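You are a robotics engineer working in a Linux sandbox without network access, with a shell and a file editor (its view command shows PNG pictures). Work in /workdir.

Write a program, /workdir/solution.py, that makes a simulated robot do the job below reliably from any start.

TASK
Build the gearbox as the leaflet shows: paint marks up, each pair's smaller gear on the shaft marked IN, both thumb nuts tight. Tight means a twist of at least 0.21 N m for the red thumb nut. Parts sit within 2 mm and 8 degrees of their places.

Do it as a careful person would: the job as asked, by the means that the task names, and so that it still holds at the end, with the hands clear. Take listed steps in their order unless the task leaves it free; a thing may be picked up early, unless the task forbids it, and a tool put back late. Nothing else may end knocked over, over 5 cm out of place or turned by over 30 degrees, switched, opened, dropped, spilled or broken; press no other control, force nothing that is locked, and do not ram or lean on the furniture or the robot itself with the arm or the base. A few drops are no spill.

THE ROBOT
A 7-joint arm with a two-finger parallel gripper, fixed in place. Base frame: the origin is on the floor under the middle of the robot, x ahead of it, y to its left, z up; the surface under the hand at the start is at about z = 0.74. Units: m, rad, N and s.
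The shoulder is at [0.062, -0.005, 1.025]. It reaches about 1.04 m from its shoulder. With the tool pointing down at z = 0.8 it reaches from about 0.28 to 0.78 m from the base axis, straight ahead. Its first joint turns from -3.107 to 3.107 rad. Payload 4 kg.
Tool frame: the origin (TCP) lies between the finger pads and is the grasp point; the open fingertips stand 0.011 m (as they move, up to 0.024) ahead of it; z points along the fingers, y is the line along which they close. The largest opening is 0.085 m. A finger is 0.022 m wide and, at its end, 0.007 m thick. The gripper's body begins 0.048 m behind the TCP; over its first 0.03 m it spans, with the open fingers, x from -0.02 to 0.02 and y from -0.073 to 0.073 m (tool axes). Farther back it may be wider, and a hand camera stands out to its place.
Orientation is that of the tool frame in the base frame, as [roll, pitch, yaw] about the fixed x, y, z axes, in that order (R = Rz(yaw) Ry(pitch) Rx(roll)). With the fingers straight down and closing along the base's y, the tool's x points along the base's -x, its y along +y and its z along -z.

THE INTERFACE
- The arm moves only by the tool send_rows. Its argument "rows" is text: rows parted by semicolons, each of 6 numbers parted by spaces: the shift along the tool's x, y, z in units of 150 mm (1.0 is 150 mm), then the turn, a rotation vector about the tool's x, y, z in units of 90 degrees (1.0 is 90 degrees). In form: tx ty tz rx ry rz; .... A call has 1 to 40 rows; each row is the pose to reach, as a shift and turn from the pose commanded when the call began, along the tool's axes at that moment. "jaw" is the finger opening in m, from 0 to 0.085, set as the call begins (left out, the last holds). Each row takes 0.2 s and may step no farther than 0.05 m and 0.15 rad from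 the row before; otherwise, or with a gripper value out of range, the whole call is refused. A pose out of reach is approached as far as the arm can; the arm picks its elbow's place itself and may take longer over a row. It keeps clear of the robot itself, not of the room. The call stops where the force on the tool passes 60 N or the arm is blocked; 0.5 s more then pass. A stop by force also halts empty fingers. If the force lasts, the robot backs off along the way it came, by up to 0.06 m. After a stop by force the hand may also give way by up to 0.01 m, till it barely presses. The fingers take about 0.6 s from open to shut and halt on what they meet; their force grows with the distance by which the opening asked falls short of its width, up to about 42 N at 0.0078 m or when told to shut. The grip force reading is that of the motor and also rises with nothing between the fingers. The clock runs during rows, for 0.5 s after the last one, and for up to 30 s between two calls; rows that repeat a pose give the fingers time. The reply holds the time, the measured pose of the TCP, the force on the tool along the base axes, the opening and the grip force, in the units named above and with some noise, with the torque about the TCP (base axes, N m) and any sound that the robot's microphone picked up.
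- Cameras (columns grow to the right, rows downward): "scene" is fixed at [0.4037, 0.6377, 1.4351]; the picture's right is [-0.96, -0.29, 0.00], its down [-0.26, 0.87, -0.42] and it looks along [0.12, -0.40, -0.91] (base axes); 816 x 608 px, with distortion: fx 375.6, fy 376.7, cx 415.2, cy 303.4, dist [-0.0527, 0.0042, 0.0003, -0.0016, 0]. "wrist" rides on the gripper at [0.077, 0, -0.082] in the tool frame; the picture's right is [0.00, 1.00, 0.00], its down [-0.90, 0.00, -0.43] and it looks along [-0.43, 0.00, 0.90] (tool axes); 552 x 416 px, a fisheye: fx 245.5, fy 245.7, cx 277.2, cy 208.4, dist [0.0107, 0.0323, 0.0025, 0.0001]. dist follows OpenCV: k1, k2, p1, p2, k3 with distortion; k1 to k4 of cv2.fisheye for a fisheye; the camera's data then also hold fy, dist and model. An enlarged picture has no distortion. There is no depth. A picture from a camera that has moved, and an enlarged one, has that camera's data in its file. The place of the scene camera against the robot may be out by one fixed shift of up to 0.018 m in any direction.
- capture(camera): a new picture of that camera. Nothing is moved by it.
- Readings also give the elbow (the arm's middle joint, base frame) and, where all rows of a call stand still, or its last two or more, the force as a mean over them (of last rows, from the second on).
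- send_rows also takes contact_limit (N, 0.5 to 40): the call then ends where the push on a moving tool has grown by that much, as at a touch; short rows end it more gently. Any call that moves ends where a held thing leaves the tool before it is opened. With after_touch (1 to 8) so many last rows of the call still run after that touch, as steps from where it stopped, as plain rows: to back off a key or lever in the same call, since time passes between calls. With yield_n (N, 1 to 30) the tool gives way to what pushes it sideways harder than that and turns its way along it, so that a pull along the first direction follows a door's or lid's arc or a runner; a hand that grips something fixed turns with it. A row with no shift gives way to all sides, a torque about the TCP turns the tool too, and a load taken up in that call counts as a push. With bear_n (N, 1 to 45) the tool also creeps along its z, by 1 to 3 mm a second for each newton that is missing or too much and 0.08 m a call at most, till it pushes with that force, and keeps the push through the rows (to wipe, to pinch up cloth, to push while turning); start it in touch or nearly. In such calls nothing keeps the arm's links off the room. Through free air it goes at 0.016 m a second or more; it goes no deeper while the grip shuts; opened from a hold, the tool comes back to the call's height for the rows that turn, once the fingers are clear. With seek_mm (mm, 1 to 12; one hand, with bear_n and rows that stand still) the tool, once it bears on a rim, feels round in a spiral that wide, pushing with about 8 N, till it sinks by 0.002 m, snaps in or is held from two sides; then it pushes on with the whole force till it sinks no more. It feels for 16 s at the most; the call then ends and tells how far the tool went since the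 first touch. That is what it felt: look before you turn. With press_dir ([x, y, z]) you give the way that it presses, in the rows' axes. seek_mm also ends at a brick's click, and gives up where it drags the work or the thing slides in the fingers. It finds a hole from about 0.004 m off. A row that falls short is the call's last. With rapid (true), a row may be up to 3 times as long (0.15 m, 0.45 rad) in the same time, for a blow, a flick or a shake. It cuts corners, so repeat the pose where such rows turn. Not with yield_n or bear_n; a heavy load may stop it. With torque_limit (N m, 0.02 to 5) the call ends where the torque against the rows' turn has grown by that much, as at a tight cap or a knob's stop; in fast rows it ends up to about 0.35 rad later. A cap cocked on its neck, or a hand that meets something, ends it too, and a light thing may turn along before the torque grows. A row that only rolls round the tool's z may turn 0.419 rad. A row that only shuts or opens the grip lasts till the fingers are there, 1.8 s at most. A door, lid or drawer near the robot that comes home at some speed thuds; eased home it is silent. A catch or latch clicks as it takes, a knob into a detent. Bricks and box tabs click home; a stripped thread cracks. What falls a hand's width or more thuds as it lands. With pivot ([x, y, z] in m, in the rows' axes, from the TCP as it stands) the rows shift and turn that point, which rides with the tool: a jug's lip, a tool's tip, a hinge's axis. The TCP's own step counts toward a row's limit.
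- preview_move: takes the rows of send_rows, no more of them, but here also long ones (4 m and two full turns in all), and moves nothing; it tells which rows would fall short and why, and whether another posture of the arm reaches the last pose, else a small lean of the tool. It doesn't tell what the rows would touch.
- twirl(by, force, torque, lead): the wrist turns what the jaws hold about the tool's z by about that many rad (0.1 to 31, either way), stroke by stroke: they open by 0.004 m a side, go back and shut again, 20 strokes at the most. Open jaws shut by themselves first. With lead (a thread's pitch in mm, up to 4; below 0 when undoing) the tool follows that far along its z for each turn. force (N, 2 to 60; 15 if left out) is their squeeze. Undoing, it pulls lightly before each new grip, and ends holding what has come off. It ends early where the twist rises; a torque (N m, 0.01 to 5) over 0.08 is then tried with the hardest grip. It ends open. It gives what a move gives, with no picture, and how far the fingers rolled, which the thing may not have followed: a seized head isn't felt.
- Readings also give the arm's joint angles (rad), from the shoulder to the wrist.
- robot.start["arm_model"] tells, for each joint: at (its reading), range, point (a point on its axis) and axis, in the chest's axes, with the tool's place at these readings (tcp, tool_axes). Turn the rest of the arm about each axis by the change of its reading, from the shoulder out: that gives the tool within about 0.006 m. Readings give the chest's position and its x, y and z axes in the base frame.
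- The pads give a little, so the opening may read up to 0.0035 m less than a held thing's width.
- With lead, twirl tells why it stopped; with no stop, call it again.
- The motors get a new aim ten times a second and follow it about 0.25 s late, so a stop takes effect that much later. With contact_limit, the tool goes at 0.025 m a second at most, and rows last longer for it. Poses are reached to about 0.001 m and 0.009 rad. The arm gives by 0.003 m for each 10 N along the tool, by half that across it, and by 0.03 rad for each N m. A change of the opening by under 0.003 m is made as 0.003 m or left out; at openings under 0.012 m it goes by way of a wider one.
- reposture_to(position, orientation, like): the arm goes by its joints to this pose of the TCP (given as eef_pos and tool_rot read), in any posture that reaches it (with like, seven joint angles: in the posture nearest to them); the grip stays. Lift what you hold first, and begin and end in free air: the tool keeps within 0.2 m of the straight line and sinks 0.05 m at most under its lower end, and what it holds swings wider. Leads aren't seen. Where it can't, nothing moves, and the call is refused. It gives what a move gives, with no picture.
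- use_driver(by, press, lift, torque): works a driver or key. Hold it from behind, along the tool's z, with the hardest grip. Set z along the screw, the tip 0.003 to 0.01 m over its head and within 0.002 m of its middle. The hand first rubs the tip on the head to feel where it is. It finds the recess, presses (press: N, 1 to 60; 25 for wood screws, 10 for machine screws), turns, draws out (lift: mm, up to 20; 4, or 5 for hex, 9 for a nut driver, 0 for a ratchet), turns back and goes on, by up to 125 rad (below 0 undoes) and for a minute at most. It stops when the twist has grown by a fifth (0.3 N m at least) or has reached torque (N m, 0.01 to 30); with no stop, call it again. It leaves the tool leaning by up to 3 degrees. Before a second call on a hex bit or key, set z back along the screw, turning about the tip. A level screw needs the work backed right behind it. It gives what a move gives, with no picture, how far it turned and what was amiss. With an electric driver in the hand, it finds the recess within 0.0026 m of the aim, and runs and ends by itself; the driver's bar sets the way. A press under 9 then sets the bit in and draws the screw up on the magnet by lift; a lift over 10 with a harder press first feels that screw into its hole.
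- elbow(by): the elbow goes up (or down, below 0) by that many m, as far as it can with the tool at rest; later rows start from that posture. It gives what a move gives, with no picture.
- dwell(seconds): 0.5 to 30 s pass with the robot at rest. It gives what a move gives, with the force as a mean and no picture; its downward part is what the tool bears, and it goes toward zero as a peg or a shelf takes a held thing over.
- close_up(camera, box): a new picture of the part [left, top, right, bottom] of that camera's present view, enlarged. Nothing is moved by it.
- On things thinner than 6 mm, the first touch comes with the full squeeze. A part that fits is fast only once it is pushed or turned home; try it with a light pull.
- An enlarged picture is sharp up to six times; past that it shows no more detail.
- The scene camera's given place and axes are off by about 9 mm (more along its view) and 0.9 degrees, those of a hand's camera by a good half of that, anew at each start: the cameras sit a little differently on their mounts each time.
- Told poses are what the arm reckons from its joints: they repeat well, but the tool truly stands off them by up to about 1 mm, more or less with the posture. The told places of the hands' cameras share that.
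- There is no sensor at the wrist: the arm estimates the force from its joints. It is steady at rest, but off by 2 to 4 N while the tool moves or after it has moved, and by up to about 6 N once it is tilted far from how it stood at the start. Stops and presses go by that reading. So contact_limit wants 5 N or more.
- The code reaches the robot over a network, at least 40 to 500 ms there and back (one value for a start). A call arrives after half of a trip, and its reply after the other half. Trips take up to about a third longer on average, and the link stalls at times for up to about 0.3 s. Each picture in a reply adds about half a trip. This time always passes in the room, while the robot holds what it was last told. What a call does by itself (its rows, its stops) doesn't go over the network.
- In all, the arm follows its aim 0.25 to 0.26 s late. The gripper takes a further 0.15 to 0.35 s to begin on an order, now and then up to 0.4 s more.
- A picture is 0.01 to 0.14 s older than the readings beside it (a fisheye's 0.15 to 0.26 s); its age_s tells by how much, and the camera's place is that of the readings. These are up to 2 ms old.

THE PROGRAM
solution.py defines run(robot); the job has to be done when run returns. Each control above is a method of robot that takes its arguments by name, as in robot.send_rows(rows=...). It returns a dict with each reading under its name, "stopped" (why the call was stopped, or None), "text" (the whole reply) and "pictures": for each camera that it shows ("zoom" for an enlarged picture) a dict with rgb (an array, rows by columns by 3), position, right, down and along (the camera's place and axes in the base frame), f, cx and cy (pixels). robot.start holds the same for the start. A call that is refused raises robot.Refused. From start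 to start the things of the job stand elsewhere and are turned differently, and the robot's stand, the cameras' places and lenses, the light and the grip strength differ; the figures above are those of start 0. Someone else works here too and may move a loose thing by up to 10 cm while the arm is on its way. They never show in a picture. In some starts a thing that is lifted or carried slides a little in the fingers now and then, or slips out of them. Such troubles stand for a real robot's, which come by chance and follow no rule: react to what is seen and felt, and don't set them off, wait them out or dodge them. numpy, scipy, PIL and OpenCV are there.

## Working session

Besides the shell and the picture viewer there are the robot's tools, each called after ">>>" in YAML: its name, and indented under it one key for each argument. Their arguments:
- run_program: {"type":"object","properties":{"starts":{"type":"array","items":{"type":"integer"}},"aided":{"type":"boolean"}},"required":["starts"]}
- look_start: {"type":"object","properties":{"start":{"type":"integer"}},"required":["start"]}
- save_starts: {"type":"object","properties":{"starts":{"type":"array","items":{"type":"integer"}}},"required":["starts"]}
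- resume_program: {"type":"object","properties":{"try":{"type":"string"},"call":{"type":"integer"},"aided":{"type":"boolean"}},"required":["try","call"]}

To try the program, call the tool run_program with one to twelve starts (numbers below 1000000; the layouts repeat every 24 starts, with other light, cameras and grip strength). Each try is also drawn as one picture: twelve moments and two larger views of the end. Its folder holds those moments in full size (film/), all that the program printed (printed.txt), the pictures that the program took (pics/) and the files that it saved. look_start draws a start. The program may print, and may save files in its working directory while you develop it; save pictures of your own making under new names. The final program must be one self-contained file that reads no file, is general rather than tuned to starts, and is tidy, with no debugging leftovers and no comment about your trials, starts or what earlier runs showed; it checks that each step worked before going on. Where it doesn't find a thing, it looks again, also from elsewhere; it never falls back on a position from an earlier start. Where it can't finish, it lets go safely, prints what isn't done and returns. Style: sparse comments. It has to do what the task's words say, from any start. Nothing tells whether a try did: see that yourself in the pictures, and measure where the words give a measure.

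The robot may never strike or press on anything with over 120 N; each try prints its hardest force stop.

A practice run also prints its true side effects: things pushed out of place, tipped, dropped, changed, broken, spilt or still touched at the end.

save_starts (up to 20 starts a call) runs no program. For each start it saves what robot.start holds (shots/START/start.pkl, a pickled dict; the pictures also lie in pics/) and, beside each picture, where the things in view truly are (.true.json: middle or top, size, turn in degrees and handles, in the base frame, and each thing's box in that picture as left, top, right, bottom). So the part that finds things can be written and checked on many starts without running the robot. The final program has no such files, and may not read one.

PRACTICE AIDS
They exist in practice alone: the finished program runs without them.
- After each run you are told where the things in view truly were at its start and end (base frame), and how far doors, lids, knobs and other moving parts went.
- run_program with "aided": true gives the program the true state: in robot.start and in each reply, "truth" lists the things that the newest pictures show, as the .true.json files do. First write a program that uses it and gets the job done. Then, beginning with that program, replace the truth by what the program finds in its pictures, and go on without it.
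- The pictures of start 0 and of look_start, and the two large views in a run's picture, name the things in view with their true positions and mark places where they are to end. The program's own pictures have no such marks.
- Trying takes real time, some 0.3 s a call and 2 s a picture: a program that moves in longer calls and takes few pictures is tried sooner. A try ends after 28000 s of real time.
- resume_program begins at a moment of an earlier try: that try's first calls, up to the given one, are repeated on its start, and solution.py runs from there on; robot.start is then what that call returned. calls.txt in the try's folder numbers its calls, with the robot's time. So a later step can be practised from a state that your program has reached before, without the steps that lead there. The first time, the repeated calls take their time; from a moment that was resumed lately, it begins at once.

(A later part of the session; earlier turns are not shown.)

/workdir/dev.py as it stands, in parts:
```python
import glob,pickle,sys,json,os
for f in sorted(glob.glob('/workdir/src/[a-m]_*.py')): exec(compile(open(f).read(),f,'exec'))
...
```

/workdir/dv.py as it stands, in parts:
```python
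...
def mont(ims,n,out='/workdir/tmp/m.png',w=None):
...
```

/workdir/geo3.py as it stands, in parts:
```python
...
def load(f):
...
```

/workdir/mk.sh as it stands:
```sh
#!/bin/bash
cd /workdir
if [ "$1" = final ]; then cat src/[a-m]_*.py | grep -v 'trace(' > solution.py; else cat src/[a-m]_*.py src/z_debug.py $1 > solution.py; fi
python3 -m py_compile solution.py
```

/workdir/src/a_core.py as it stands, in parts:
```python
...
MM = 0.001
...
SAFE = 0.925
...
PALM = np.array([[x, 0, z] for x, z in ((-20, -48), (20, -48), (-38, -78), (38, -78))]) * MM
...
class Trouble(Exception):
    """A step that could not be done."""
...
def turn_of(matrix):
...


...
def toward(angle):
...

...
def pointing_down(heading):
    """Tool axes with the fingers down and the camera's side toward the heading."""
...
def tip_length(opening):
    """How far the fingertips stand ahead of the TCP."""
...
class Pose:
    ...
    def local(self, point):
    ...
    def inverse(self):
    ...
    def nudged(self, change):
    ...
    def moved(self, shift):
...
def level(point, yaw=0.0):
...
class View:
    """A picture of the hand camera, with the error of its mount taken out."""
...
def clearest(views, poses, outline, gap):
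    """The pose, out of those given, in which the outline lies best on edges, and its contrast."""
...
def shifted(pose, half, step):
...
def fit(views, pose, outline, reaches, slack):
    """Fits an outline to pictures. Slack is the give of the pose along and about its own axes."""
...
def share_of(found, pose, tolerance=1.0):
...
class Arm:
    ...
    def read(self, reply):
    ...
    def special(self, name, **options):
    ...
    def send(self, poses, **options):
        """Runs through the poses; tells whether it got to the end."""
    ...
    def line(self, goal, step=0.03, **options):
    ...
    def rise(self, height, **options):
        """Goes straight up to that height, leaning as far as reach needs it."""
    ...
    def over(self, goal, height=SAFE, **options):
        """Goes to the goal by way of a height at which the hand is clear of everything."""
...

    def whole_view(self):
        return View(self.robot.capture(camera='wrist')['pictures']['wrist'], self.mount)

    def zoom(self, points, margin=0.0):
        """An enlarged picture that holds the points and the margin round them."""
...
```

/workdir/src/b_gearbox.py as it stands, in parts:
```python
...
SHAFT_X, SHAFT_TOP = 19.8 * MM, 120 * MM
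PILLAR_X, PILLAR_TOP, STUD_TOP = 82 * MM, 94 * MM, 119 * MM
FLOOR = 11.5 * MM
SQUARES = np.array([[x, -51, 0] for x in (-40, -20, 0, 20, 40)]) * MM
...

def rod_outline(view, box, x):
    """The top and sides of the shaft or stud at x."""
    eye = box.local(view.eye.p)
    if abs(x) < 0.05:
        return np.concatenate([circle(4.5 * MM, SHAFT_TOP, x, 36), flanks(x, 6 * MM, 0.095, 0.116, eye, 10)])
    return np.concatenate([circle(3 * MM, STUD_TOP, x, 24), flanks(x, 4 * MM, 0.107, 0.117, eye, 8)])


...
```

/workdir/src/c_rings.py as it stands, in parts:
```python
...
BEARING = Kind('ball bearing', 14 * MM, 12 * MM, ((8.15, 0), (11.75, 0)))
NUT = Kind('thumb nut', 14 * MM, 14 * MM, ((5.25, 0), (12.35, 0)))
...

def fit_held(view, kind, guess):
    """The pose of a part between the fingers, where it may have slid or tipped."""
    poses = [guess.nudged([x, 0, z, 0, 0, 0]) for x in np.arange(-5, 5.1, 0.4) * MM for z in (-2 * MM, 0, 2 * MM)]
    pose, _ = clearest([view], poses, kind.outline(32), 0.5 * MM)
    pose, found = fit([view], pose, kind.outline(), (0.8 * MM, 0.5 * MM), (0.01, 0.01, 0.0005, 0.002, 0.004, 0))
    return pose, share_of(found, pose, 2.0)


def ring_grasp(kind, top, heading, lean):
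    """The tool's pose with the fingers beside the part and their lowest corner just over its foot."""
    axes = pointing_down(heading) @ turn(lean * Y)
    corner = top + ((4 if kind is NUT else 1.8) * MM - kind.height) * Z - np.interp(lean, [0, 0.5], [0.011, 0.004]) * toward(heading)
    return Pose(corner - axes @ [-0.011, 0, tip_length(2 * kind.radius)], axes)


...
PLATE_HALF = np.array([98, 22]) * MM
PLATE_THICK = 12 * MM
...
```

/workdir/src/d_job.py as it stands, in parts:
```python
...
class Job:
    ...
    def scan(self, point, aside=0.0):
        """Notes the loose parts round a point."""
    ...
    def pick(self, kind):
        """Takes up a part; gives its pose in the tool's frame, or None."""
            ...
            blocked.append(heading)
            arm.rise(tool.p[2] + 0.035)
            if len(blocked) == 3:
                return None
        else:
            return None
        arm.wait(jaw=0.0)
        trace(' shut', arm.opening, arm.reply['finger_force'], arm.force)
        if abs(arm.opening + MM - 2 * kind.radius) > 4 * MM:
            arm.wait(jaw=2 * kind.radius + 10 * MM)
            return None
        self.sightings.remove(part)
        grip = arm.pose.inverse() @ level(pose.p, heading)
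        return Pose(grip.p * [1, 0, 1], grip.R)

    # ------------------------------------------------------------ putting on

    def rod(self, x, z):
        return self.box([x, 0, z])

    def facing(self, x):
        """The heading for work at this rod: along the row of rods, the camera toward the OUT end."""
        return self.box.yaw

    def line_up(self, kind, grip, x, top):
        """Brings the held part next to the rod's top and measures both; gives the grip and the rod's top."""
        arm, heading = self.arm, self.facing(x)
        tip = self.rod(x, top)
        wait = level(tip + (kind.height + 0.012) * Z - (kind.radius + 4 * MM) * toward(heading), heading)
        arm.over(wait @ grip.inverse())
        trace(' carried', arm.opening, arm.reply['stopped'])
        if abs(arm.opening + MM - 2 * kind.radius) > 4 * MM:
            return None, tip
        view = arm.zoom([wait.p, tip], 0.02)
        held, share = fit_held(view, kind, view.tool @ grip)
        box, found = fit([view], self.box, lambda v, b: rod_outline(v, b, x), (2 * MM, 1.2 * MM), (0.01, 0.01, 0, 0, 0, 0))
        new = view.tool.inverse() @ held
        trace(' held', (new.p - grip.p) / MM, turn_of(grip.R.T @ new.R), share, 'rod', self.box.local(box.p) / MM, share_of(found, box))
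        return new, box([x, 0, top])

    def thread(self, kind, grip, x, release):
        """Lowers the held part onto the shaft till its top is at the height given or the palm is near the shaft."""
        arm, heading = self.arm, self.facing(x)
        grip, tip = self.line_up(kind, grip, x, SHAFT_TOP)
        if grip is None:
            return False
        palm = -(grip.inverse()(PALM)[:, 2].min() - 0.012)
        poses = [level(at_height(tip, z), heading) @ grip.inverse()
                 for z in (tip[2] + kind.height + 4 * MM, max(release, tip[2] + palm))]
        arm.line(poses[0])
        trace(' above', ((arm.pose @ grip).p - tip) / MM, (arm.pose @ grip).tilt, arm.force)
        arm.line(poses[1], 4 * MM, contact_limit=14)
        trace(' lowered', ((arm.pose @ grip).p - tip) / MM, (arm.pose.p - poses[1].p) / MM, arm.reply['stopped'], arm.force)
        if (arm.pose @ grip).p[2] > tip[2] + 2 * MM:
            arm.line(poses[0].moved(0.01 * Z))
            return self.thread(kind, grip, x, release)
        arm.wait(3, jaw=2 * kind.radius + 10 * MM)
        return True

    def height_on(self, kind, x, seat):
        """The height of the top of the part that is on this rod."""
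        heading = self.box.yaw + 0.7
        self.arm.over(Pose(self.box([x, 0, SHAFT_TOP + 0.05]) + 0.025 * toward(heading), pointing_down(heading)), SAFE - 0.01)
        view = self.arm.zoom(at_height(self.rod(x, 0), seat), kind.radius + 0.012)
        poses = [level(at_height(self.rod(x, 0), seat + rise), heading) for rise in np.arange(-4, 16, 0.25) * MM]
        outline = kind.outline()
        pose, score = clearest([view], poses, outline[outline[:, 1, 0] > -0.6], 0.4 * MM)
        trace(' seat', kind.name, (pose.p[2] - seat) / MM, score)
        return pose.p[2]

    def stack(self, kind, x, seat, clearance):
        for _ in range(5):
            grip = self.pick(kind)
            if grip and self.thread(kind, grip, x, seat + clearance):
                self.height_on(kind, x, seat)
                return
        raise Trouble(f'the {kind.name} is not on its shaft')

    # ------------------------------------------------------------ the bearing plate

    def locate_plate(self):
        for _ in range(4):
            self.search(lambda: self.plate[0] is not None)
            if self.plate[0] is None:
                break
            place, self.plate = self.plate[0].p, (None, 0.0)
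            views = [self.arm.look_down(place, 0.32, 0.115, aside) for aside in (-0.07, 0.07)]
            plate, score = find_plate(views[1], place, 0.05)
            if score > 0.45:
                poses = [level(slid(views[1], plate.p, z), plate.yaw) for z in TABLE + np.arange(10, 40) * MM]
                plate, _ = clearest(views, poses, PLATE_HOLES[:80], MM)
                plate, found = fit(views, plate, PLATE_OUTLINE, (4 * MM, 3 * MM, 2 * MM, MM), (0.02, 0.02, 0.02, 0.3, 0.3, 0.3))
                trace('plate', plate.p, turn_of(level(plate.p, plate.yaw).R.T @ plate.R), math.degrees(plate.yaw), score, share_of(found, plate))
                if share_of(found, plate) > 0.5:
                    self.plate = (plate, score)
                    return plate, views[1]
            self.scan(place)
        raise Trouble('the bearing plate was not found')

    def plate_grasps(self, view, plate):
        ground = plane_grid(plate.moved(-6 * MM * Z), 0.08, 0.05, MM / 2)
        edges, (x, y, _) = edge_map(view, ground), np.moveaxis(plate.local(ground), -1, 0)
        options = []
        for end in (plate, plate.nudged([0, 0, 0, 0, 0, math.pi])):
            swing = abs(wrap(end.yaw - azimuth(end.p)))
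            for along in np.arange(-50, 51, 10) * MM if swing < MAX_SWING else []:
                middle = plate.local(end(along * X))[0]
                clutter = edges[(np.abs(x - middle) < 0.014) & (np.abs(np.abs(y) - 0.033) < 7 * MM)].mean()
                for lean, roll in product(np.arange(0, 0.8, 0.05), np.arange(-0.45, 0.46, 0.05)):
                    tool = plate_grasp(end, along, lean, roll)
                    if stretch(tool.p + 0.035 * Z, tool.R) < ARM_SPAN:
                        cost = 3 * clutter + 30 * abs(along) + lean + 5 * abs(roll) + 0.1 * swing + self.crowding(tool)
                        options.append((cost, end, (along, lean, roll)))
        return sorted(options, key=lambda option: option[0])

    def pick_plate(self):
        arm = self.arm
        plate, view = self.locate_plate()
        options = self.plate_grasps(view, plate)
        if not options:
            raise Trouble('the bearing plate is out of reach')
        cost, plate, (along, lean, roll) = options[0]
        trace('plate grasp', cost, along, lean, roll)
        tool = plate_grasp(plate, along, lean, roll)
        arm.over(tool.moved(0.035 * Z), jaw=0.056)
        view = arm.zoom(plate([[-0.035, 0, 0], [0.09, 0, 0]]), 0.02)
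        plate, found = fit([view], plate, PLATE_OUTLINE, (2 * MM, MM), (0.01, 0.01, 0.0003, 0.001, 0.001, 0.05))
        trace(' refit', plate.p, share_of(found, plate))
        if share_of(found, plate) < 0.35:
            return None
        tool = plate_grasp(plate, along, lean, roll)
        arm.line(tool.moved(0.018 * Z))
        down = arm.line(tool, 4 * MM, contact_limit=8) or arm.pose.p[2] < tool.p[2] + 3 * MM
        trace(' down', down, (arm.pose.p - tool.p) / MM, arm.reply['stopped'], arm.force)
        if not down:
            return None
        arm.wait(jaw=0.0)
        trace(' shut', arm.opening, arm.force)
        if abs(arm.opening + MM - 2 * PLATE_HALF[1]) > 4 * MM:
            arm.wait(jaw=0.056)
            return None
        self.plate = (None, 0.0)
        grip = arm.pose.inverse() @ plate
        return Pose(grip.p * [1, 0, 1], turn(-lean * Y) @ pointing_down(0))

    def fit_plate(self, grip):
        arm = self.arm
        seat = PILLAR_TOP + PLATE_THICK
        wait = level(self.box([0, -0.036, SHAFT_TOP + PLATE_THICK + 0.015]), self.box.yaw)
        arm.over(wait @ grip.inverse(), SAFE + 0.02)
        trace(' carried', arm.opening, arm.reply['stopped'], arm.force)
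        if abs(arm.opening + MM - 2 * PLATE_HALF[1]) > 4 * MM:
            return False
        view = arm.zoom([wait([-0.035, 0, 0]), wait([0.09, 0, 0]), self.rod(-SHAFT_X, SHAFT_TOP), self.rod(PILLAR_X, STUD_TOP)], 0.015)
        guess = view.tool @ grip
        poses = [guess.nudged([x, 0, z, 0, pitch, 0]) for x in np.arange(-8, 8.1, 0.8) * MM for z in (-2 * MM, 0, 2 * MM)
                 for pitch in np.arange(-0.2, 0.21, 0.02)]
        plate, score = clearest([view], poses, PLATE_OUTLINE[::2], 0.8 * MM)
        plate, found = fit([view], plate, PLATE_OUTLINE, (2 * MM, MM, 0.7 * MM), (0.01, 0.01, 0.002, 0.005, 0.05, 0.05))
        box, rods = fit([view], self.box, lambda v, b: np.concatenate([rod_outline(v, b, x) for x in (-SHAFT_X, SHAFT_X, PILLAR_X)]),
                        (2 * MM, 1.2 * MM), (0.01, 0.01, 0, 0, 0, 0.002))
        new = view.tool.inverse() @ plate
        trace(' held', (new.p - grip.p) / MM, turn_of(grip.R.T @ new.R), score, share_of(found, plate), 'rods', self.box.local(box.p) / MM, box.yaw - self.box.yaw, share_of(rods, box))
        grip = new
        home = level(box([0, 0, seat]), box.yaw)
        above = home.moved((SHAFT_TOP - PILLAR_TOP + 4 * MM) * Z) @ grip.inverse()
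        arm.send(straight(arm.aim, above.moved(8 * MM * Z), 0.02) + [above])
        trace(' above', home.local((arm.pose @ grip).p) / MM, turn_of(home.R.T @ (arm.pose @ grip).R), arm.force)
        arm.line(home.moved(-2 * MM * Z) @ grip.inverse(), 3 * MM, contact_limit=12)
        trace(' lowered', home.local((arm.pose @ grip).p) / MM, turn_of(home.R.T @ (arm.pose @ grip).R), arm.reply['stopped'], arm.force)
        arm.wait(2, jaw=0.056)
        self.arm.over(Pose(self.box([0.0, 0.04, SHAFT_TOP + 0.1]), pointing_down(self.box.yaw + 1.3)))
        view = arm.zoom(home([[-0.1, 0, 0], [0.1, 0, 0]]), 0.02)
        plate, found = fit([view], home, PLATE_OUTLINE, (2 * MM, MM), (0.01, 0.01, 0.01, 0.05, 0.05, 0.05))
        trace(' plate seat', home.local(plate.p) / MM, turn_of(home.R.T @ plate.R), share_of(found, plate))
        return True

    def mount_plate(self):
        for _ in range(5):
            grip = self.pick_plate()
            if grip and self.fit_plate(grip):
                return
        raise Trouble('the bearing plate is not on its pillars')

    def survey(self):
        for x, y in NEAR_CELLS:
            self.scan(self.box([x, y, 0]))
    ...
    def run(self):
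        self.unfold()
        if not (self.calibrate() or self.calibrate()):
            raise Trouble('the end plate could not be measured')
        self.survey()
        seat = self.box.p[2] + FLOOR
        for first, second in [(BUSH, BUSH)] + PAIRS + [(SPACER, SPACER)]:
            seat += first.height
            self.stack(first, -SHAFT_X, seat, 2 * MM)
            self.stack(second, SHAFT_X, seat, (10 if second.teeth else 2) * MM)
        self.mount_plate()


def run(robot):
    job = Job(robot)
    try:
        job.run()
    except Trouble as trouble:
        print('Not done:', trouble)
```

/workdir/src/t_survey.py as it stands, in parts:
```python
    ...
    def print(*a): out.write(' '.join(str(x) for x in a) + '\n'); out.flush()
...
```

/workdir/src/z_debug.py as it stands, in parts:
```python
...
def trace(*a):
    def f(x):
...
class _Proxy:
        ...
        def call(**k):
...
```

```bash
cd /workdir
python3 - <<'E'
s=open('src/a_core.py').read()
s=s.replace('''    def whole_view(self):
        return View(self.robot.capture(camera='wrist')['pictures']['wrist'], self.mount)

''','''    def holds(self, width):
        return abs(self.opening + MM - width) < 4 * MM

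    def roll(self, angle):
        count = max(1, math.ceil(abs(angle) / 0.14))
        return self.send([self.aim.nudged([0, 0, 0, 0, 0, angle * (k + 1) / count]) for k in range(count)])

''')
open('src/a_core.py','w').write(s)

s=open('src/c_rings.py').read()
s=s.replace("(4 if kind is NUT else 1.8)","(3 if kind is NUT else 1.8)")
a=s.index('def fit_held'); b=s.index('def ring_grasp')
s=s[:a]+'''def fit_held(view, kind, guess):
    """The pose of a part between the fingers, where it may have slid or tipped."""
    pose, outline = guess, kind.outline(32)
    for step, count in ((0.8 * MM, 10), (0.4 * MM, 3)):
        shifts = np.arange(-count, count + 1) * step
        poses = [pose.nudged([x, 0, z, 0, pitch, 0]) for x in shifts for z in shifts[::2] for pitch in (-0.1, 0, 0.1)]
        pose, _ = clearest([view], poses, outline, 0.8 * step)
    pose, found = fit([view], pose, kind.outline(), (0.8 * MM, 0.5 * MM), (0.01, 0.01, 0.01, 0.01, 0.1, 0))
    return pose, share_of(found, pose, 2.0)


'''+s[b:]
open('src/c_rings.py','w').write(s)

s=open('src/d_job.py').read()
s=s.replace("abs(arm.opening + MM - 2 * kind.radius) > 4 * MM","not arm.holds(2 * kind.radius)").replace("abs(arm.opening + MM - 2 * PLATE_HALF[1]) > 4 * MM","not arm.holds(2 * PLATE_HALF[1])")
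a=s.index('    # ------------------------------------------------------------ putting on'); b=s.index('    # ------------------------------------------------------------ the bearing plate')
s=s[:a]+'''    # ------------------------------------------------------------ putting on

    def rod(self, x, z):
        return self.box([x, 0, z])

    def upright(self, x, z):
        """The pose of a part on the rod at x, with its top at that height over the base."""
        return level(self.rod(x, z), self.box.yaw)

    def line_up(self, kind, grip, x):
        """Brings the held part next to the rod's top and measures both; gives the part's pose in the hand."""
        arm, top = self.arm, rod_top(x)
        wait = self.upright(x - kind.radius - 4 * MM, top + kind.height + 0.012)
        arm.over(wait @ grip.inverse())
        if not arm.holds(2 * kind.radius):
            return None
        view = arm.zoom([wait.p, self.rod(x, top)], 0.02)
        held, share = fit_held(view, kind, view.tool @ grip)
        box, found = fit([view], self.box, lambda v, b: rod_outline(v, b, x), (2 * MM, 1.2 * MM), (0.01, 0.01, 0, 0, 0, 0))
        new = view.tool.inverse() @ held
        trace(' held', (new.p - grip.p) / MM, turn_of(grip.R.T @ new.R), share, 'rod', self.box.local(box.p) / MM, share_of(found, box))
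        if share_of(found, box) > 0.55:
            self.box = self.box.moved(0.6 * (box.p - self.box.p))
        # A tip of a few degrees is within the fit's noise.
        return Pose(new.p, grip.R if abs(turn_of(grip.R.T @ new.R)[1]) < 0.07 else new.R)

    def thread(self, kind, grip, x, low, force):
        """Lowers the held part onto a rod, as far as the palm allows, and lets go; tells whether it is on."""
        arm, top = self.arm, rod_top(x)
        for miss in (0, 1.5 * MM, -1.5 * MM):
            grip = self.line_up(kind, grip, x)
            if grip is None:
                return False
            deepest = top + 0.012 - grip.inverse()(PALM)[:, 2].min()
            above, below = (self.upright(x + miss, z) @ grip.inverse() for z in (top + kind.height + 4 * MM, max(low, deepest)))
            arm.line(above)
            arm.line(below, 3 * MM, contact_limit=force)
            part = self.box.local((arm.pose @ grip).p)
            trace(' lowered', (part - [x, 0, top]) / MM, (arm.pose.p - below.p) / MM, arm.reply['stopped'], arm.force)
            if not arm.holds(2 * kind.radius):
                return False
            if part[2] - kind.height < top - 4.5 * MM:
                arm.wait(2, jaw=2 * kind.radius + 10 * MM)
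                return True
            arm.line(above.moved(0.01 * Z))
        raise Trouble(f'the {kind.name} does not go on')

    def excess(self, kind, x, seat):
        """How far the part on this rod stands over its seat, or None if it is not seen there."""
        for side in (0.7, -0.7):
            heading = self.box.yaw + side
            place = self.rod(x, SHAFT_TOP + 0.05) + 0.025 * toward(heading)
            self.arm.over(Pose(place, pointing_down(heading)), place[2])
            view = self.arm.zoom(self.rod(x, seat + 4 * MM), kind.radius + 0.012)
            poses = [level(self.rod(x, seat + rise), heading) for rise in np.arange(-4, 16, 0.5) * MM]
            outline = kind.outline()
            outline = outline[outline[:, 1, 0] > -0.6]
            pose, score = clearest([view], [p for pose in poses for p in shifted(pose, 0.4 * MM, 0.4 * MM)], outline, 0.4 * MM)
            trace(' seat', kind.name, (self.box.local(pose.p) - [x, 0, seat]) / MM, score)
            if score > 0.45:
                return self.box.local(pose.p)[2] - seat
        return None

    def put_on(self, kind, x, low, force=14):
        for _ in range(6):
            grip = self.pick(kind)
            if grip and self.thread(kind, grip, x, low, force):
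                return
            trace('AGAIN', kind.name, self.arm.opening)
            if grip:
                self.recover()
        raise Trouble(f'the {kind.name} could not be put on')

    def recover(self):
        """Looks for what slipped out of the fingers."""
        place = self.arm.pose.p
        self.arm.rise(SAFE, jaw=0.085)
        self.scan(place)

    def stack(self, kind, x, seat, clearance):
        self.put_on(kind, x, seat + clearance)
        excess = self.excess(kind, x, seat)
        if excess is None or excess > 2 * MM:
            trace('NOT SEATED', kind.name, excess)

    def press_bearing(self, x):
        arm = self.arm
        self.put_on(BEARING, x, PLATE_TOP + BEARING.height + MM)
        for force in (20, 35):
            press = Pose(self.rod(x, BEARING_TOP + tip_length(0.018)), pointing_down(self.box.yaw))
            arm.over(press.moved(0.014 * Z), press.p[2] + 0.025, jaw=0.018)
            arm.line(press.moved(-0.012 * Z), 1.5 * MM, contact_limit=force)
            felt = arm.pose.p[2] - press.p[2]
            trace(' pressed', felt / MM, arm.force, arm.opening, arm.reply['stopped'])
            arm.line(press.moved(0.02 * Z))
            excess = self.excess(BEARING, x, BEARING_TOP)
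            if abs(felt) < 1.5 * MM:
                return
        raise Trouble('a ball bearing is not home')

    def twist(self, jaw, steps):
        """The mean twist at the wrist over a few small steps of tightening."""
        arm, twists = self.arm, []
        arm.wait(jaw=jaw)
        for _ in range(steps):
            arm.roll(0.03)
            twists.append(arm.reply['moment'][2])
        trace(' twists', np.array(twists))
        return np.mean(twists[2:])

    def tighten_nut(self, x):
        arm, opening = self.arm, 2 * NUT.radius + 10 * MM
        self.put_on(NUT, x, PLATE_TOP + NUT.height, force=6)
        seat = PLATE_TOP + NUT.height
        for _ in range(8):
            excess = self.excess(NUT, x, seat)
            if excess is None:
                raise Trouble('a thumb nut is not on its stud')
            tool = ring_grasp(NUT, self.rod(x, seat + max(excess, 0)), self.box.yaw, 0)
            arm.over(tool.moved(0.015 * Z), tool.p[2] + 0.03, jaw=opening)
            arm.line(tool, 3 * MM, contact_limit=8)
            wrist = arm.reply['joint angles'][6]
            arm.special('twirl', by=22, lead=1.0, torque=0.3, force=20)
            stopped = arm.reply['stopped']
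            trace(' twirl', stopped, arm.reply['fingers rolled'], (arm.pose.p - tool.p) / MM, arm.reply['joint angles'][6] - wrist)
            arm.roll(arm.reply['joint angles'][6] - wrist)
            if stopped:
                arm.line(ring_grasp(NUT, self.rod(x, seat), self.box.yaw, 0), MM, contact_limit=8)
                idle = self.twist(opening, 8)
                twist = self.twist(0.0, 9) - idle
                arm.wait(jaw=opening)
                trace(' twist', twist, idle)
                if twist > 0.3 and (self.excess(NUT, x, seat) or 0) < 1.5 * MM:
                    return
        raise Trouble('a thumb nut is not tight')

'''+s[b:]
s=s.replace("seat = PILLAR_TOP + PLATE_THICK\n        wait","wait").replace("box([0, 0, seat]), box.yaw)","box([0, 0, PLATE_TOP]), box.yaw)")
s=s.replace("seat = self.box.p[2] + FLOOR","seat = FLOOR")
s=s.replace('''        self.mount_plate()
''','''        self.mount_plate()
        for x in (-SHAFT_X, SHAFT_X):
            self.press_bearing(x)
        for x in (-PILLAR_X, PILLAR_X):
            self.tighten_nut(x)
        self.arm.rise(1.05)
        trace('DONE')
''')
s=s.replace('''            if grip and self.fit_plate(grip):
                return
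''','''            if grip and self.fit_plate(grip):
                return
            trace('AGAIN plate')
            if grip:
                self.recover()
''')
s=s.replace("self.box([0.0, 0.04, SHAFT_TOP + 0.1]), pointing_down(self.box.yaw + 1.3)","self.box([0.0, -0.045, SHAFT_TOP + 0.13]), pointing_down(self.box.yaw + 1.4)")
s=s.replace("print('Not done:', trouble)","print('Not done:', trouble)\n        trace('TROUBLE', trouble)")
open('src/d_job.py','w').write(s)

s=open('src/b_gearbox.py').read()
s=s.replace("FLOOR = 11.5 * MM","FLOOR, PLATE_TOP, BEARING_TOP = 11.5 * MM, 105.5 * MM, 110.5 * MM")
s=s.replace('''def rod_outline(''','''def rod_top(x):
    return SHAFT_TOP if abs(x) < 0.05 else STUD_TOP


def rod_outline(''')
open('src/b_gearbox.py','w').write(s)
E
./mk.sh
```

```text
(no output)
```

>>> run_program:
  starts: [1,2,5,12]

```text
start 1: the program ran to its end; ended at 531 s after 278 calls; force stops 0; side effects: none; picture: runs/017_start1/film.png
truly, at the start (base frame, m): gearbox end plate middle [0.569, 0.261, 0.806], turned -45.0 degrees; bronze bush middle [0.633, 0.032, 0.748], turned -45.0 degrees; bronze bush middle [0.67, 0.055, 0.748], turned -112.0 degrees; small red marked gear middle [0.291, 0.337, 0.75], turned 131.0 degrees; large red marked gear middle [0.341, 0.553, 0.75], turned -45.0 degrees; small yellow marked gear middle [0.262, 0.426, 0.75], turned 9.0 degrees; large yellow marked gear middle [0.41, 0.368, 0.75], turned -45.0 degrees; small green marked gear middle [0.361, 0.304, 0.75], turned -45.0 degrees; large green marked gear middle [0.163, 0.39, 0.746], turned -98.0 degrees; small blue marked gear middle [0.217, 0.326, 0.746], turned -25.0 degrees; large blue marked gear middle [0.404, 0.489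, 0.75], turned -45.0 degrees; white marked gear middle [0.225, 0.603, 0.746], turned -148.0 degrees; white marked gear middle [0.499, 0.424, 0.75], turned 148.0 degrees; black spacer middle [0.675, -0.01, 0.75], turned -45.0 degrees; black spacer middle [0.769, -0.033, 0.75], turned -45.0 degrees; bearing plate middle [0.855, 0.128, 0.758], turned 44.0 degrees
truly, at the end (base frame, m): gearbox end plate middle [0.569, 0.261, 0.806], turned -45.0 degrees; bronze bush middle [0.554, 0.275, 0.768], turned -51.0 degrees; small red marked gear middle [0.554, 0.275, 0.779], turned 39.0 degrees; large red marked gear middle [0.583, 0.246, 0.779], turned -148.0 degrees; small yellow marked gear middle [0.554, 0.275, 0.791], turned -92.0 degrees; large yellow marked gear middle [0.582, 0.247, 0.791], turned -114.0 degrees; small green marked gear middle [0.554, 0.275, 0.803], turned -135.0 degrees; large green marked gear middle [0.582, 0.247, 0.803], turned 163.0 degrees; small blue marked gear middle [0.555, 0.274, 0.815], turned -115.0 degrees; large blue marked gear middle [0.582, 0.247, 0.815], turned -145.0 degrees; white marked gear middle [0.555, 0.274, 0.827], turned 93.0 degrees; white marked gear middle [0.545, 0.461, 0.75], turned 133.0 degrees; black spacer middle [0.675, -0.01, 0.75], turned -45.0 degrees; black spacer middle [0.769, -0.033, 0.75], turned -45.0 degrees; bearing plate middle [0.855, 0.128, 0.758], turned 44.0 degrees; small ball bearing middle [0.718, -0.053, 0.75], turned -45.0 degrees
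Not done: no white gear was found

start 2: the program ran to its end; ended at 514 s after 252 calls; force stops 0; side effects: none; picture: runs/017_start2/film.png
truly, at the start (base frame, m): gearbox end plate middle [0.483, 0.301, 0.806], turned -47.0 degrees; bronze bush middle [0.532, 0.068, 0.748], turned -45.0 degrees; bronze bush middle [0.579, 0.114, 0.748], turned -45.0 degrees; small red marked gear middle [0.096, 0.379, 0.746], turned 57.0 degrees; large red marked gear middle [0.321, 0.66, 0.746], turned 22.0 degrees; small yellow marked gear middle [0.204, 0.367, 0.75], turned 24.0 degrees; large yellow marked gear middle [0.304, 0.403, 0.75], turned -45.0 degrees; small green marked gear middle [0.254, 0.34, 0.75], turned -45.0 degrees; large green marked gear middle [0.177, 0.53, 0.75], turned -45.0 degrees; small blue marked gear middle [0.109, 0.45, 0.75], turned -14.0 degrees; large blue marked gear middle [0.27, 0.567, 0.75], turned -92.0 degrees; white marked gear middle [0.044, 0.521, 0.746], turned 124.0 degrees; white marked gear middle [0.36, 0.485, 0.75], turned 163.0 degrees; black spacer middle [0.575, 0.025, 0.75], turned -45.0 degrees; black spacer middle [0.711, -0.021, 0.75], turned 169.0 degrees; bearing plate middle [0.749, 0.169, 0.755], turned -44.0 degrees
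truly, at the end (base frame, m): gearbox end plate middle [0.483, 0.301, 0.806], turned -47.0 degrees; white marked gear middle [0.365, 0.484, 0.75], turned 168.0 degrees; black spacer middle [0.575, 0.025, 0.75], turned -45.0 degrees; bearing plate middle [0.749, 0.169, 0.755], turned -44.0 degrees; cream gear tray middle [0.238, 0.461, 0.747], turned -44.0 degrees; gearbox leaflet middle [0.66, 0.484, 0.873], turned -47.0 degrees
Not done: the white gear could not be put on

start 5: the program ran to its end; ended at 1353 s after 584 calls; force stops 0; side effects: none; picture: runs/017_start5/film.png
truly, at the start (base frame, m): gearbox end plate middle [0.597, 0.352, 0.806], turned -52.0 degrees; bronze bush middle [0.633, 0.103, 0.748], turned -45.0 degrees; bronze bush middle [0.679, 0.149, 0.748], turned -45.0 degrees; small red marked gear middle [0.262, 0.446, 0.75], turned -10.0 degrees; large red marked gear middle [0.341, 0.624, 0.75], turned -45.0 degrees; small yellow marked gear middle [0.148, 0.461, 0.746], turned 148.0 degrees; large yellow marked gear middle [0.41, 0.439, 0.75], turned -45.0 degrees; small green marked gear middle [0.36, 0.375, 0.75], turned -45.0 degrees; large green marked gear middle [0.246, 0.557, 0.75], turned 84.0 degrees; small blue marked gear middle [0.249, 0.375, 0.746], turned 53.0 degrees; large blue marked gear middle [0.463, 0.631, 0.746], turned 75.0 degrees; white marked gear middle [0.346, 0.502, 0.75], turned -45.0 degrees; white marked gear middle [0.468, 0.497, 0.75], turned -45.0 degrees; black spacer middle [0.675, 0.06, 0.75], turned -45.0 degrees; black spacer middle [0.91, -0.035, 0.746], turned -110.0 degrees; bearing plate middle [0.806, 0.149, 0.758], turned -45.0 degrees
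truly, at the end (base frame, m): gearbox end plate middle [0.597, 0.352, 0.806], turned -52.0 degrees; small red marked gear middle [0.585, 0.367, 0.779], turned -136.0 degrees; large red marked gear middle [0.61, 0.336, 0.779], turned -163.0 degrees; small yellow marked gear middle [0.585, 0.367, 0.791], turned 16.0 degrees; large yellow marked gear middle [0.609, 0.336, 0.791], turned -148.0 degrees; small green marked gear middle [0.585, 0.367, 0.803], turned -156.0 degrees; large green marked gear middle [0.609, 0.336, 0.803], turned -85.0 degrees; small blue marked gear middle [0.585, 0.367, 0.815], turned -62.0 degrees; large blue marked gear middle [0.609, 0.336, 0.815], turned -38.0 degrees; white marked gear middle [0.585, 0.367, 0.827], turned -157.0 degrees; white marked gear middle [0.609, 0.336, 0.827], turned 176.0 degrees; bearing plate middle [0.597, 0.352, 0.852], turned -52.0 degrees; small ball bearing middle [0.61, 0.336, 0.857], turned -82.0 degrees; small ball bearing middle [0.585, 0.367, 0.857], turned -103.0 degrees; red thumb nut middle [0.648, 0.287, 0.865], turned -104.0 degrees; red thumb nut middle [0.546, 0.416, 0.865], turned -81.0 degrees
Not done: a thumb nut is not tight

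start 12: the program ran to its end; ended at 208 s after 110 calls; force stops 0; side effects: none; picture: runs/017_start12/film.png
truly, at the start (base frame, m): gearbox end plate middle [0.652, 0.324, 0.806], turned -57.0 degrees; bronze bush middle [0.688, 0.085, 0.748], turned -45.0 degrees; bronze bush middle [0.734, 0.131, 0.748], turned -45.0 degrees; small red marked gear middle [0.217, 0.481, 0.746], turned -171.0 degrees; large red marked gear middle [0.411, 0.624, 0.75], turned -45.0 degrees; small yellow marked gear middle [0.273, 0.612, 0.746], turned 104.0 degrees; large yellow marked gear middle [0.481, 0.439, 0.75], turned -45.0 degrees; small green marked gear middle [0.431, 0.375, 0.75], turned -45.0 degrees; large green marked gear middle [0.332, 0.362, 0.746], turned -92.0 degrees; small blue marked gear middle [0.325, 0.506, 0.75], turned 140.0 degrees; large blue marked gear middle [0.475, 0.56, 0.75], turned -45.0 degrees; white marked gear middle [0.373, 0.552, 0.75], turned -127.0 degrees; white marked gear middle [0.519, 0.516, 0.75], turned -45.0 degrees; black spacer middle [0.731, 0.043, 0.75], turned -45.0 degrees; black spacer middle [0.764, 0.109, 0.75], turned 60.0 degrees; bearing plate middle [0.893, 0.153, 0.759], turned -136.0 degrees
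truly, at the end (base frame, m): gearbox end plate middle [0.652, 0.324, 0.806], turned -57.0 degrees; bronze bush middle [0.65, 0.093, 0.753], turned 165.0 degrees; bronze bush middle [0.641, 0.341, 0.768], turned -117.0 degrees; small red marked gear middle [0.217, 0.481, 0.746], turned -171.0 degrees; large red marked gear middle [0.411, 0.624, 0.75], turned -45.0 degrees; small yellow marked gear middle [0.273, 0.612, 0.746], turned 104.0 degrees; large yellow marked gear middle [0.481, 0.439, 0.75], turned -45.0 degrees; small green marked gear middle [0.431, 0.375, 0.75], turned -45.0 degrees; large green marked gear middle [0.332, 0.362, 0.746], turned -92.0 degrees; small blue marked gear middle [0.325, 0.506, 0.75], turned 140.0 degrees; large blue marked gear middle [0.475, 0.56, 0.75], turned -45.0 degrees; white marked gear middle [0.373, 0.552, 0.75], turned -127.0 degrees; white marked gear middle [0.519, 0.516, 0.75], turned -45.0 degrees; black spacer middle [0.731, 0.043, 0.75], turned -45.0 degrees; black spacer middle [0.764, 0.109, 0.75], turned 60.0 degrees; bearing plate middle [0.893, 0.153, 0.759], turned -136.0 degrees
Not done: no bronze bush was found
```

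```bash
cd /workdir && for s in 1 2 12; do echo == $s; grep -v 'seen' runs/017_start$s/out.txt | tail -14 | cut -c1-170; done; echo == 5; grep 'twist\|twirl\|pressed\|NOT\|STOP\|SOUND' runs/017_start5/out.txt | cut -c1-150 | head -40
```

```text
== 1
[212]  down True [1.4 1.8 4.4] None [-0.1 -0.8  6.6]
[213]  shut 0.0192 26.7 [ 1.8  0.1 11. ]
[214] AGAIN white gear 0.0536
[216] grasp white gear [0.5013 0.4251 0.754 ] 1.569 -90 0
[218]  fit [0.5012 0.4252 0.7561] [-0.0001  0.0218  0.    ] 0.8854
[220]  down True [ 0.1756  0.1813 -0.3689] None [ 0.4 -0.4 -1.2]
[221]  shut 0.0463 27 [ 2.2 -1.8  1.5]
[222] AGAIN white gear 0.0536
[224] grasp white gear [0.4998 0.4236 0.754 ] 1.479 90 0
[226]  fit [0.4999 0.4234 0.7556] [0.0926 0.0257 0.0012] 0.6875
[228]  down True [-0.5792 -0.0017 -0.3277] None [-0.2  1.  -0.5]
[229]  shut 0.046 26.9 [0.4 2.1 1.4]
[230] AGAIN white gear 0
[278] TROUBLE no white gear was found
== 2
[234]  down True [-0.4886  0.4866 -0.3289] None [ 0.6 -0.4 -0.4]
[235]  shut 0.0468 31.1 [1.5 1.5 1.3]
[236] AGAIN white gear 0.054
[238] grasp white gear [0.3676 0.487  0.754 ] 0.6274 80 0
[240]  fit [0.3676 0.4867 0.7572] [ 0.0133  0.077  -0.0005] 0.6771
[242]  down True [ 0.1844 -0.3357 -0.8229] None [ 1.  -0.5 -1.9]
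[243]  shut 0.0464 30.7 [1.7 3.1 1.2]
[244] AGAIN white gear 0.0536
[246] grasp white gear [0.3661 0.486  0.754 ] 0.6365 80 0
[248]  fit [0.3665 0.4858 0.7576] [0.0438 0.0167 0.    ] 0.5417
[250]  down True [-0.2795  0.108   0.0098] None [ 0.2 -0.2 -0.2]
[251]  shut 0.0464 30.7 [ 0.5 -0.3  2. ]
[252] AGAIN white gear 0.0536
[252] TROUBLE the white gear could not be put on
== 12
[41] grasp bronze bush [0.6874 0.0841 0.751 ] 0.0848 -20 0
[43]  fit [0.6882 0.0847 0.7547] [-0.0015  0.0096 -0.    ] 0.8333
[45]  down True [-0.5272 -0.1201 -0.0312] None [ 1.6  0.4 -1.6]
[46]  shut 0.0196 29 [ 0.8 -0.1 -1.6]
[47] STOP send_rows stopped in row 5: the held thing left the tool; the commanded pose is now the measured one
[47] AGAIN bronze bush 0
[54] grasp bronze bush [0.7338 0.1314 0.751 ] 0.09208 -10 0
[56]  fit [0.7338 0.1305 0.7542] [ 0.0019 -0.0053  0.    ] 0.7604
[58]  down True [-0.3882 -0.4054 -0.7373] None [ 0.4  1.2 -0.9]
[59]  shut 0.02 28.8 [0.9 0.3 0. ]
[61]  held [ 1.   0.1 -1.8] [-0.0053 -0.0142 -0.    ] 0.8854 rod [0.2182 0.0024 0.    ] 0.8214
[63]  lowered [  0.6  -0.  -50. ] [ 0.2718 -0.4454  0.5927] None [ 2.6 -3.3 -0.6]
[66]  seat bronze bush [0.3 0.3 1.5] 0.7728
[110] TROUBLE no bronze bush was found
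== 5
[67] NOT SEATED bronze bush 0.0025
[239] NOT SEATED black spacer 0.002
[269]  pressed -1.141 [-4.4 -3.5 15.9] 0.0185 None
[286]  pressed -1.041 [-2.8 -3.5 11.9] 0.0185 None
[306]  twirl None 13.96 [ 0.4  0.3 -2.9] -1.326
[312]  twirl None 13.96 [-0.2 -0.1 -2.5] -1.295
[318] STOP twirl the twist at the wrist rose to the torque asked for
[318]  twirl the twist at the wrist rose to the torque asked for 10.38 [ 0.2145  0.0515 -1.3606] -0.002
[329]  twists [-0.04 -0.04 -0.01 -0.09 -0.25 -0.16 -0.15 -0.16]
[339]  twists [ 0.08  0.13  0.12  0.07 -0.03  0.02  0.13  0.09  0.12]
[340]  twist 0.211 -0.1367
[345] STOP twirl the twist at the wrist rose to the torque asked for
[345]  twirl the twist at the wrist rose to the torque asked for 0.035 [0.3145 0.2515 0.2394] -0.065
[356]  twists [-0.1  -0.17 -0.13 -0.05 -0.11 -0.1  -0.12  0.01]
[366]  twists [0.26 0.25 0.16 0.18 0.19 0.23 0.07 0.09 0.06]
[367]  twist 0.2233 -0.08333
[372] STOP twirl the twist at the wrist rose to the torque asked for
[372]  twirl the twist at the wrist rose to the torque asked for 0.035 [0.2145 0.1515 0.1394] -0.098
[383]  twists [-0.05 -0.14 -0.18 -0.11 -0.14 -0.05  0.04 -0.07]
[393]  twists [0.37 0.22 0.26 0.27 0.21 0.17 0.36 0.13 0.27]
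[394]  twist 0.3236 -0.085
[415]  twirl None 14.14 [ 0.1  0.3 -2.3] -1.468
[421]  twirl None 14.14 [ 0.6  0.4 -2.8] -1.453
[427] STOP twirl the twist at the wrist rose to the torque asked for
[427]  twirl the twist at the wrist rose to the torque asked for 9.669 [ 0.7289 -0.2845 -0.2606] 0.342
[438]  twists [-0.1  -0.12 -0.12 -0.09 -0.05  0.01 -0.01 -0.01]
[448]  twists [-0.04 -0.01 -0.04 -0.19 -0.29 -0.06  0.18  0.29  0.31]
[449]  twist 0.07357 -0.045
[454] STOP twirl the twist at the wrist rose to the torque asked for
[454]  twirl the twist at the wrist rose to the torque asked for 0.367 [ 0.3289 -0.1845 -0.3606] -0.461
[465]  twists [-0.04 -0.07 -0.22 -0.15 -0.21 -0.1  -0.09 -0.16]
[475]  twists [-0.13 -0.17 -0.13 -0.16 -0.15 -0.18 -0.16  0.06  0.14]
[476]  twist 0.07214 -0.155
[481] STOP twirl the twist at the wrist rose to the torque asked for
[481]  twirl the twist at the wrist rose to the torque asked for 0.367 [0.4289 0.0155 0.6394] -0.499
[492]  twists [-0.12 -0.12 -0.18 -0.07 -0.12 -0.07 -0.09 -0.14]
[502]  twists [-0.08 -0.05 -0.18 -0.15 -0.21 -0.2  -0.22 -0.13  0.14]
[503]  twist -0.02405 -0.1117
[508] STOP twirl the twist at the wrist rose to the torque asked for
[508]  twirl the twist at the wrist rose to the torque asked for 0.663 [-0.3711  0.6155  0.5394] 0.237
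```

```bash
cd /workdir && cat > pc.py <<'E'
# pc.py run ncols width call call ... : pictures by call number
import sys,cv2,glob
from dv import mont
def pics(d):
    fs=sorted(glob.glob(f'/workdir/runs/{d}/pics/*.png'),key=lambda f:int(f.split('/')[-1].split('_')[0]))
    calls=[int(l.split()[0]) for l in open(f'/workdir/runs/{d}/calls.txt') if l.split()[-1] in('close_up','capture')]
    return dict(zip(calls[::-1],fs[::-1]))
if __name__=='__main__':
    ims=[]
    for a in sys.argv[3:]:
        if 'start' in a: P=pics(a); continue
        if '-' in a: lo,hi=map(int,a.split('-')); cs=[c for c in sorted(P) if lo<=c<=hi]
        else: cs=[max(c for c in P if c<=int(a))]
        ims+=[(c,cv2.imread(P[c])[...,::-1]) for c in cs]
    mont(ims,int(sys.argv[1]),w=int(sys.argv[2]))
E
python3 pc.py 5 380 017_start1 208 210 224 226 232 017_start2 238 240 017_start12 41 43 50; grep -n 'white' -A3 runs/017_start2/out.txt | grep 'grasp\|shut\|down' | cut -c1-130 | head -12
```

```text
93:[183] grasp white gear [0.0436 0.5226 0.754 ] 0.1412 40 0
96:[187] grasp white gear [0.0441 0.5216 0.754 ] 0.1423 40 0
98-[191]  down True [0.0886 0.3571 0.0324] None [ 1.   0.3 -0.2]
99-[192]  shut 0.0424 30.4 [ 1.1  0.4 -0.4]
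103:[201] grasp white gear [0.3606 0.486  0.754 ] 0.5516 20 0
105-[205]  down True [0.3 0.4 2.5] None [0.7 0.3 5.5]
106-[206]  shut 0.0196 31.1 [ 0.1  0.2 11.4]
108:[209] grasp white gear [0.3621 0.487  0.754 ] 0.7003 20 0
110-[213]  down False [0.6 0.2 4.6] stopped in row 5: the force on the tool changed by as much as was asked; the commanded pose no
111:[214] grasp white gear [0.3621 0.487  0.754 ] 0.8157 130 0
113-[218]  down True [-0.4  2.4  5. ] None [-0.6  0.   7.4]
114-[219]  shut 0.0192 30.8 [ 0.2  1.3 14. ]
```

View /workdir/tmp/m.png

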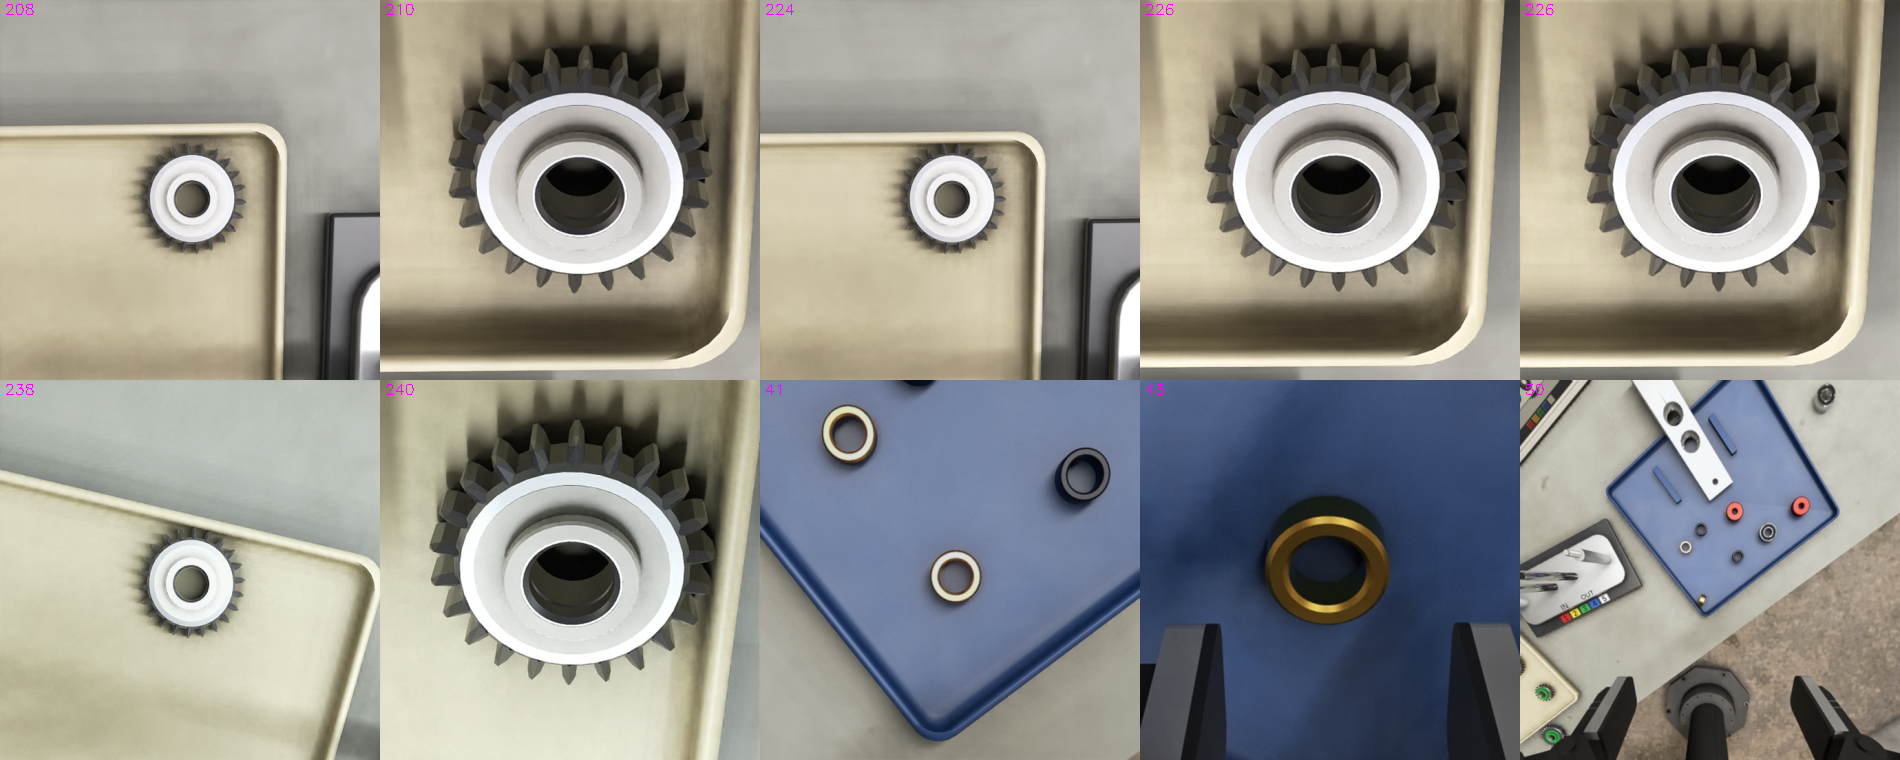

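```bash
cd /workdir
python3 - <<'E'
from dev import *
seen={}
for f in glob.glob('runs/*/log.pkl'):
    try: log=pickle.load(open(f,'rb'))
    except Exception as e: continue
    for p in log:
        if not isinstance(p,dict): continue
        T=p.get('truth') or []
        if isinstance(T,dict): T=T.get('things',[])
        for t in T:
            if any(k in t['name'] for k in('leaflet','tray','nut','ball')): seen[(f.split('/')[1].split('_')[1],t['name'])]=t
for k in sorted(seen): t=seen[k]; print(k,t['centre'],t['size'],t['yaw'],t['tilt'],t.get('foot_top_z'))
E
grep -h -o 'gearbox leaflet middle[^;]*' runs/*/printed.txt | sort | uniq | head
```

```text
(no output)
```

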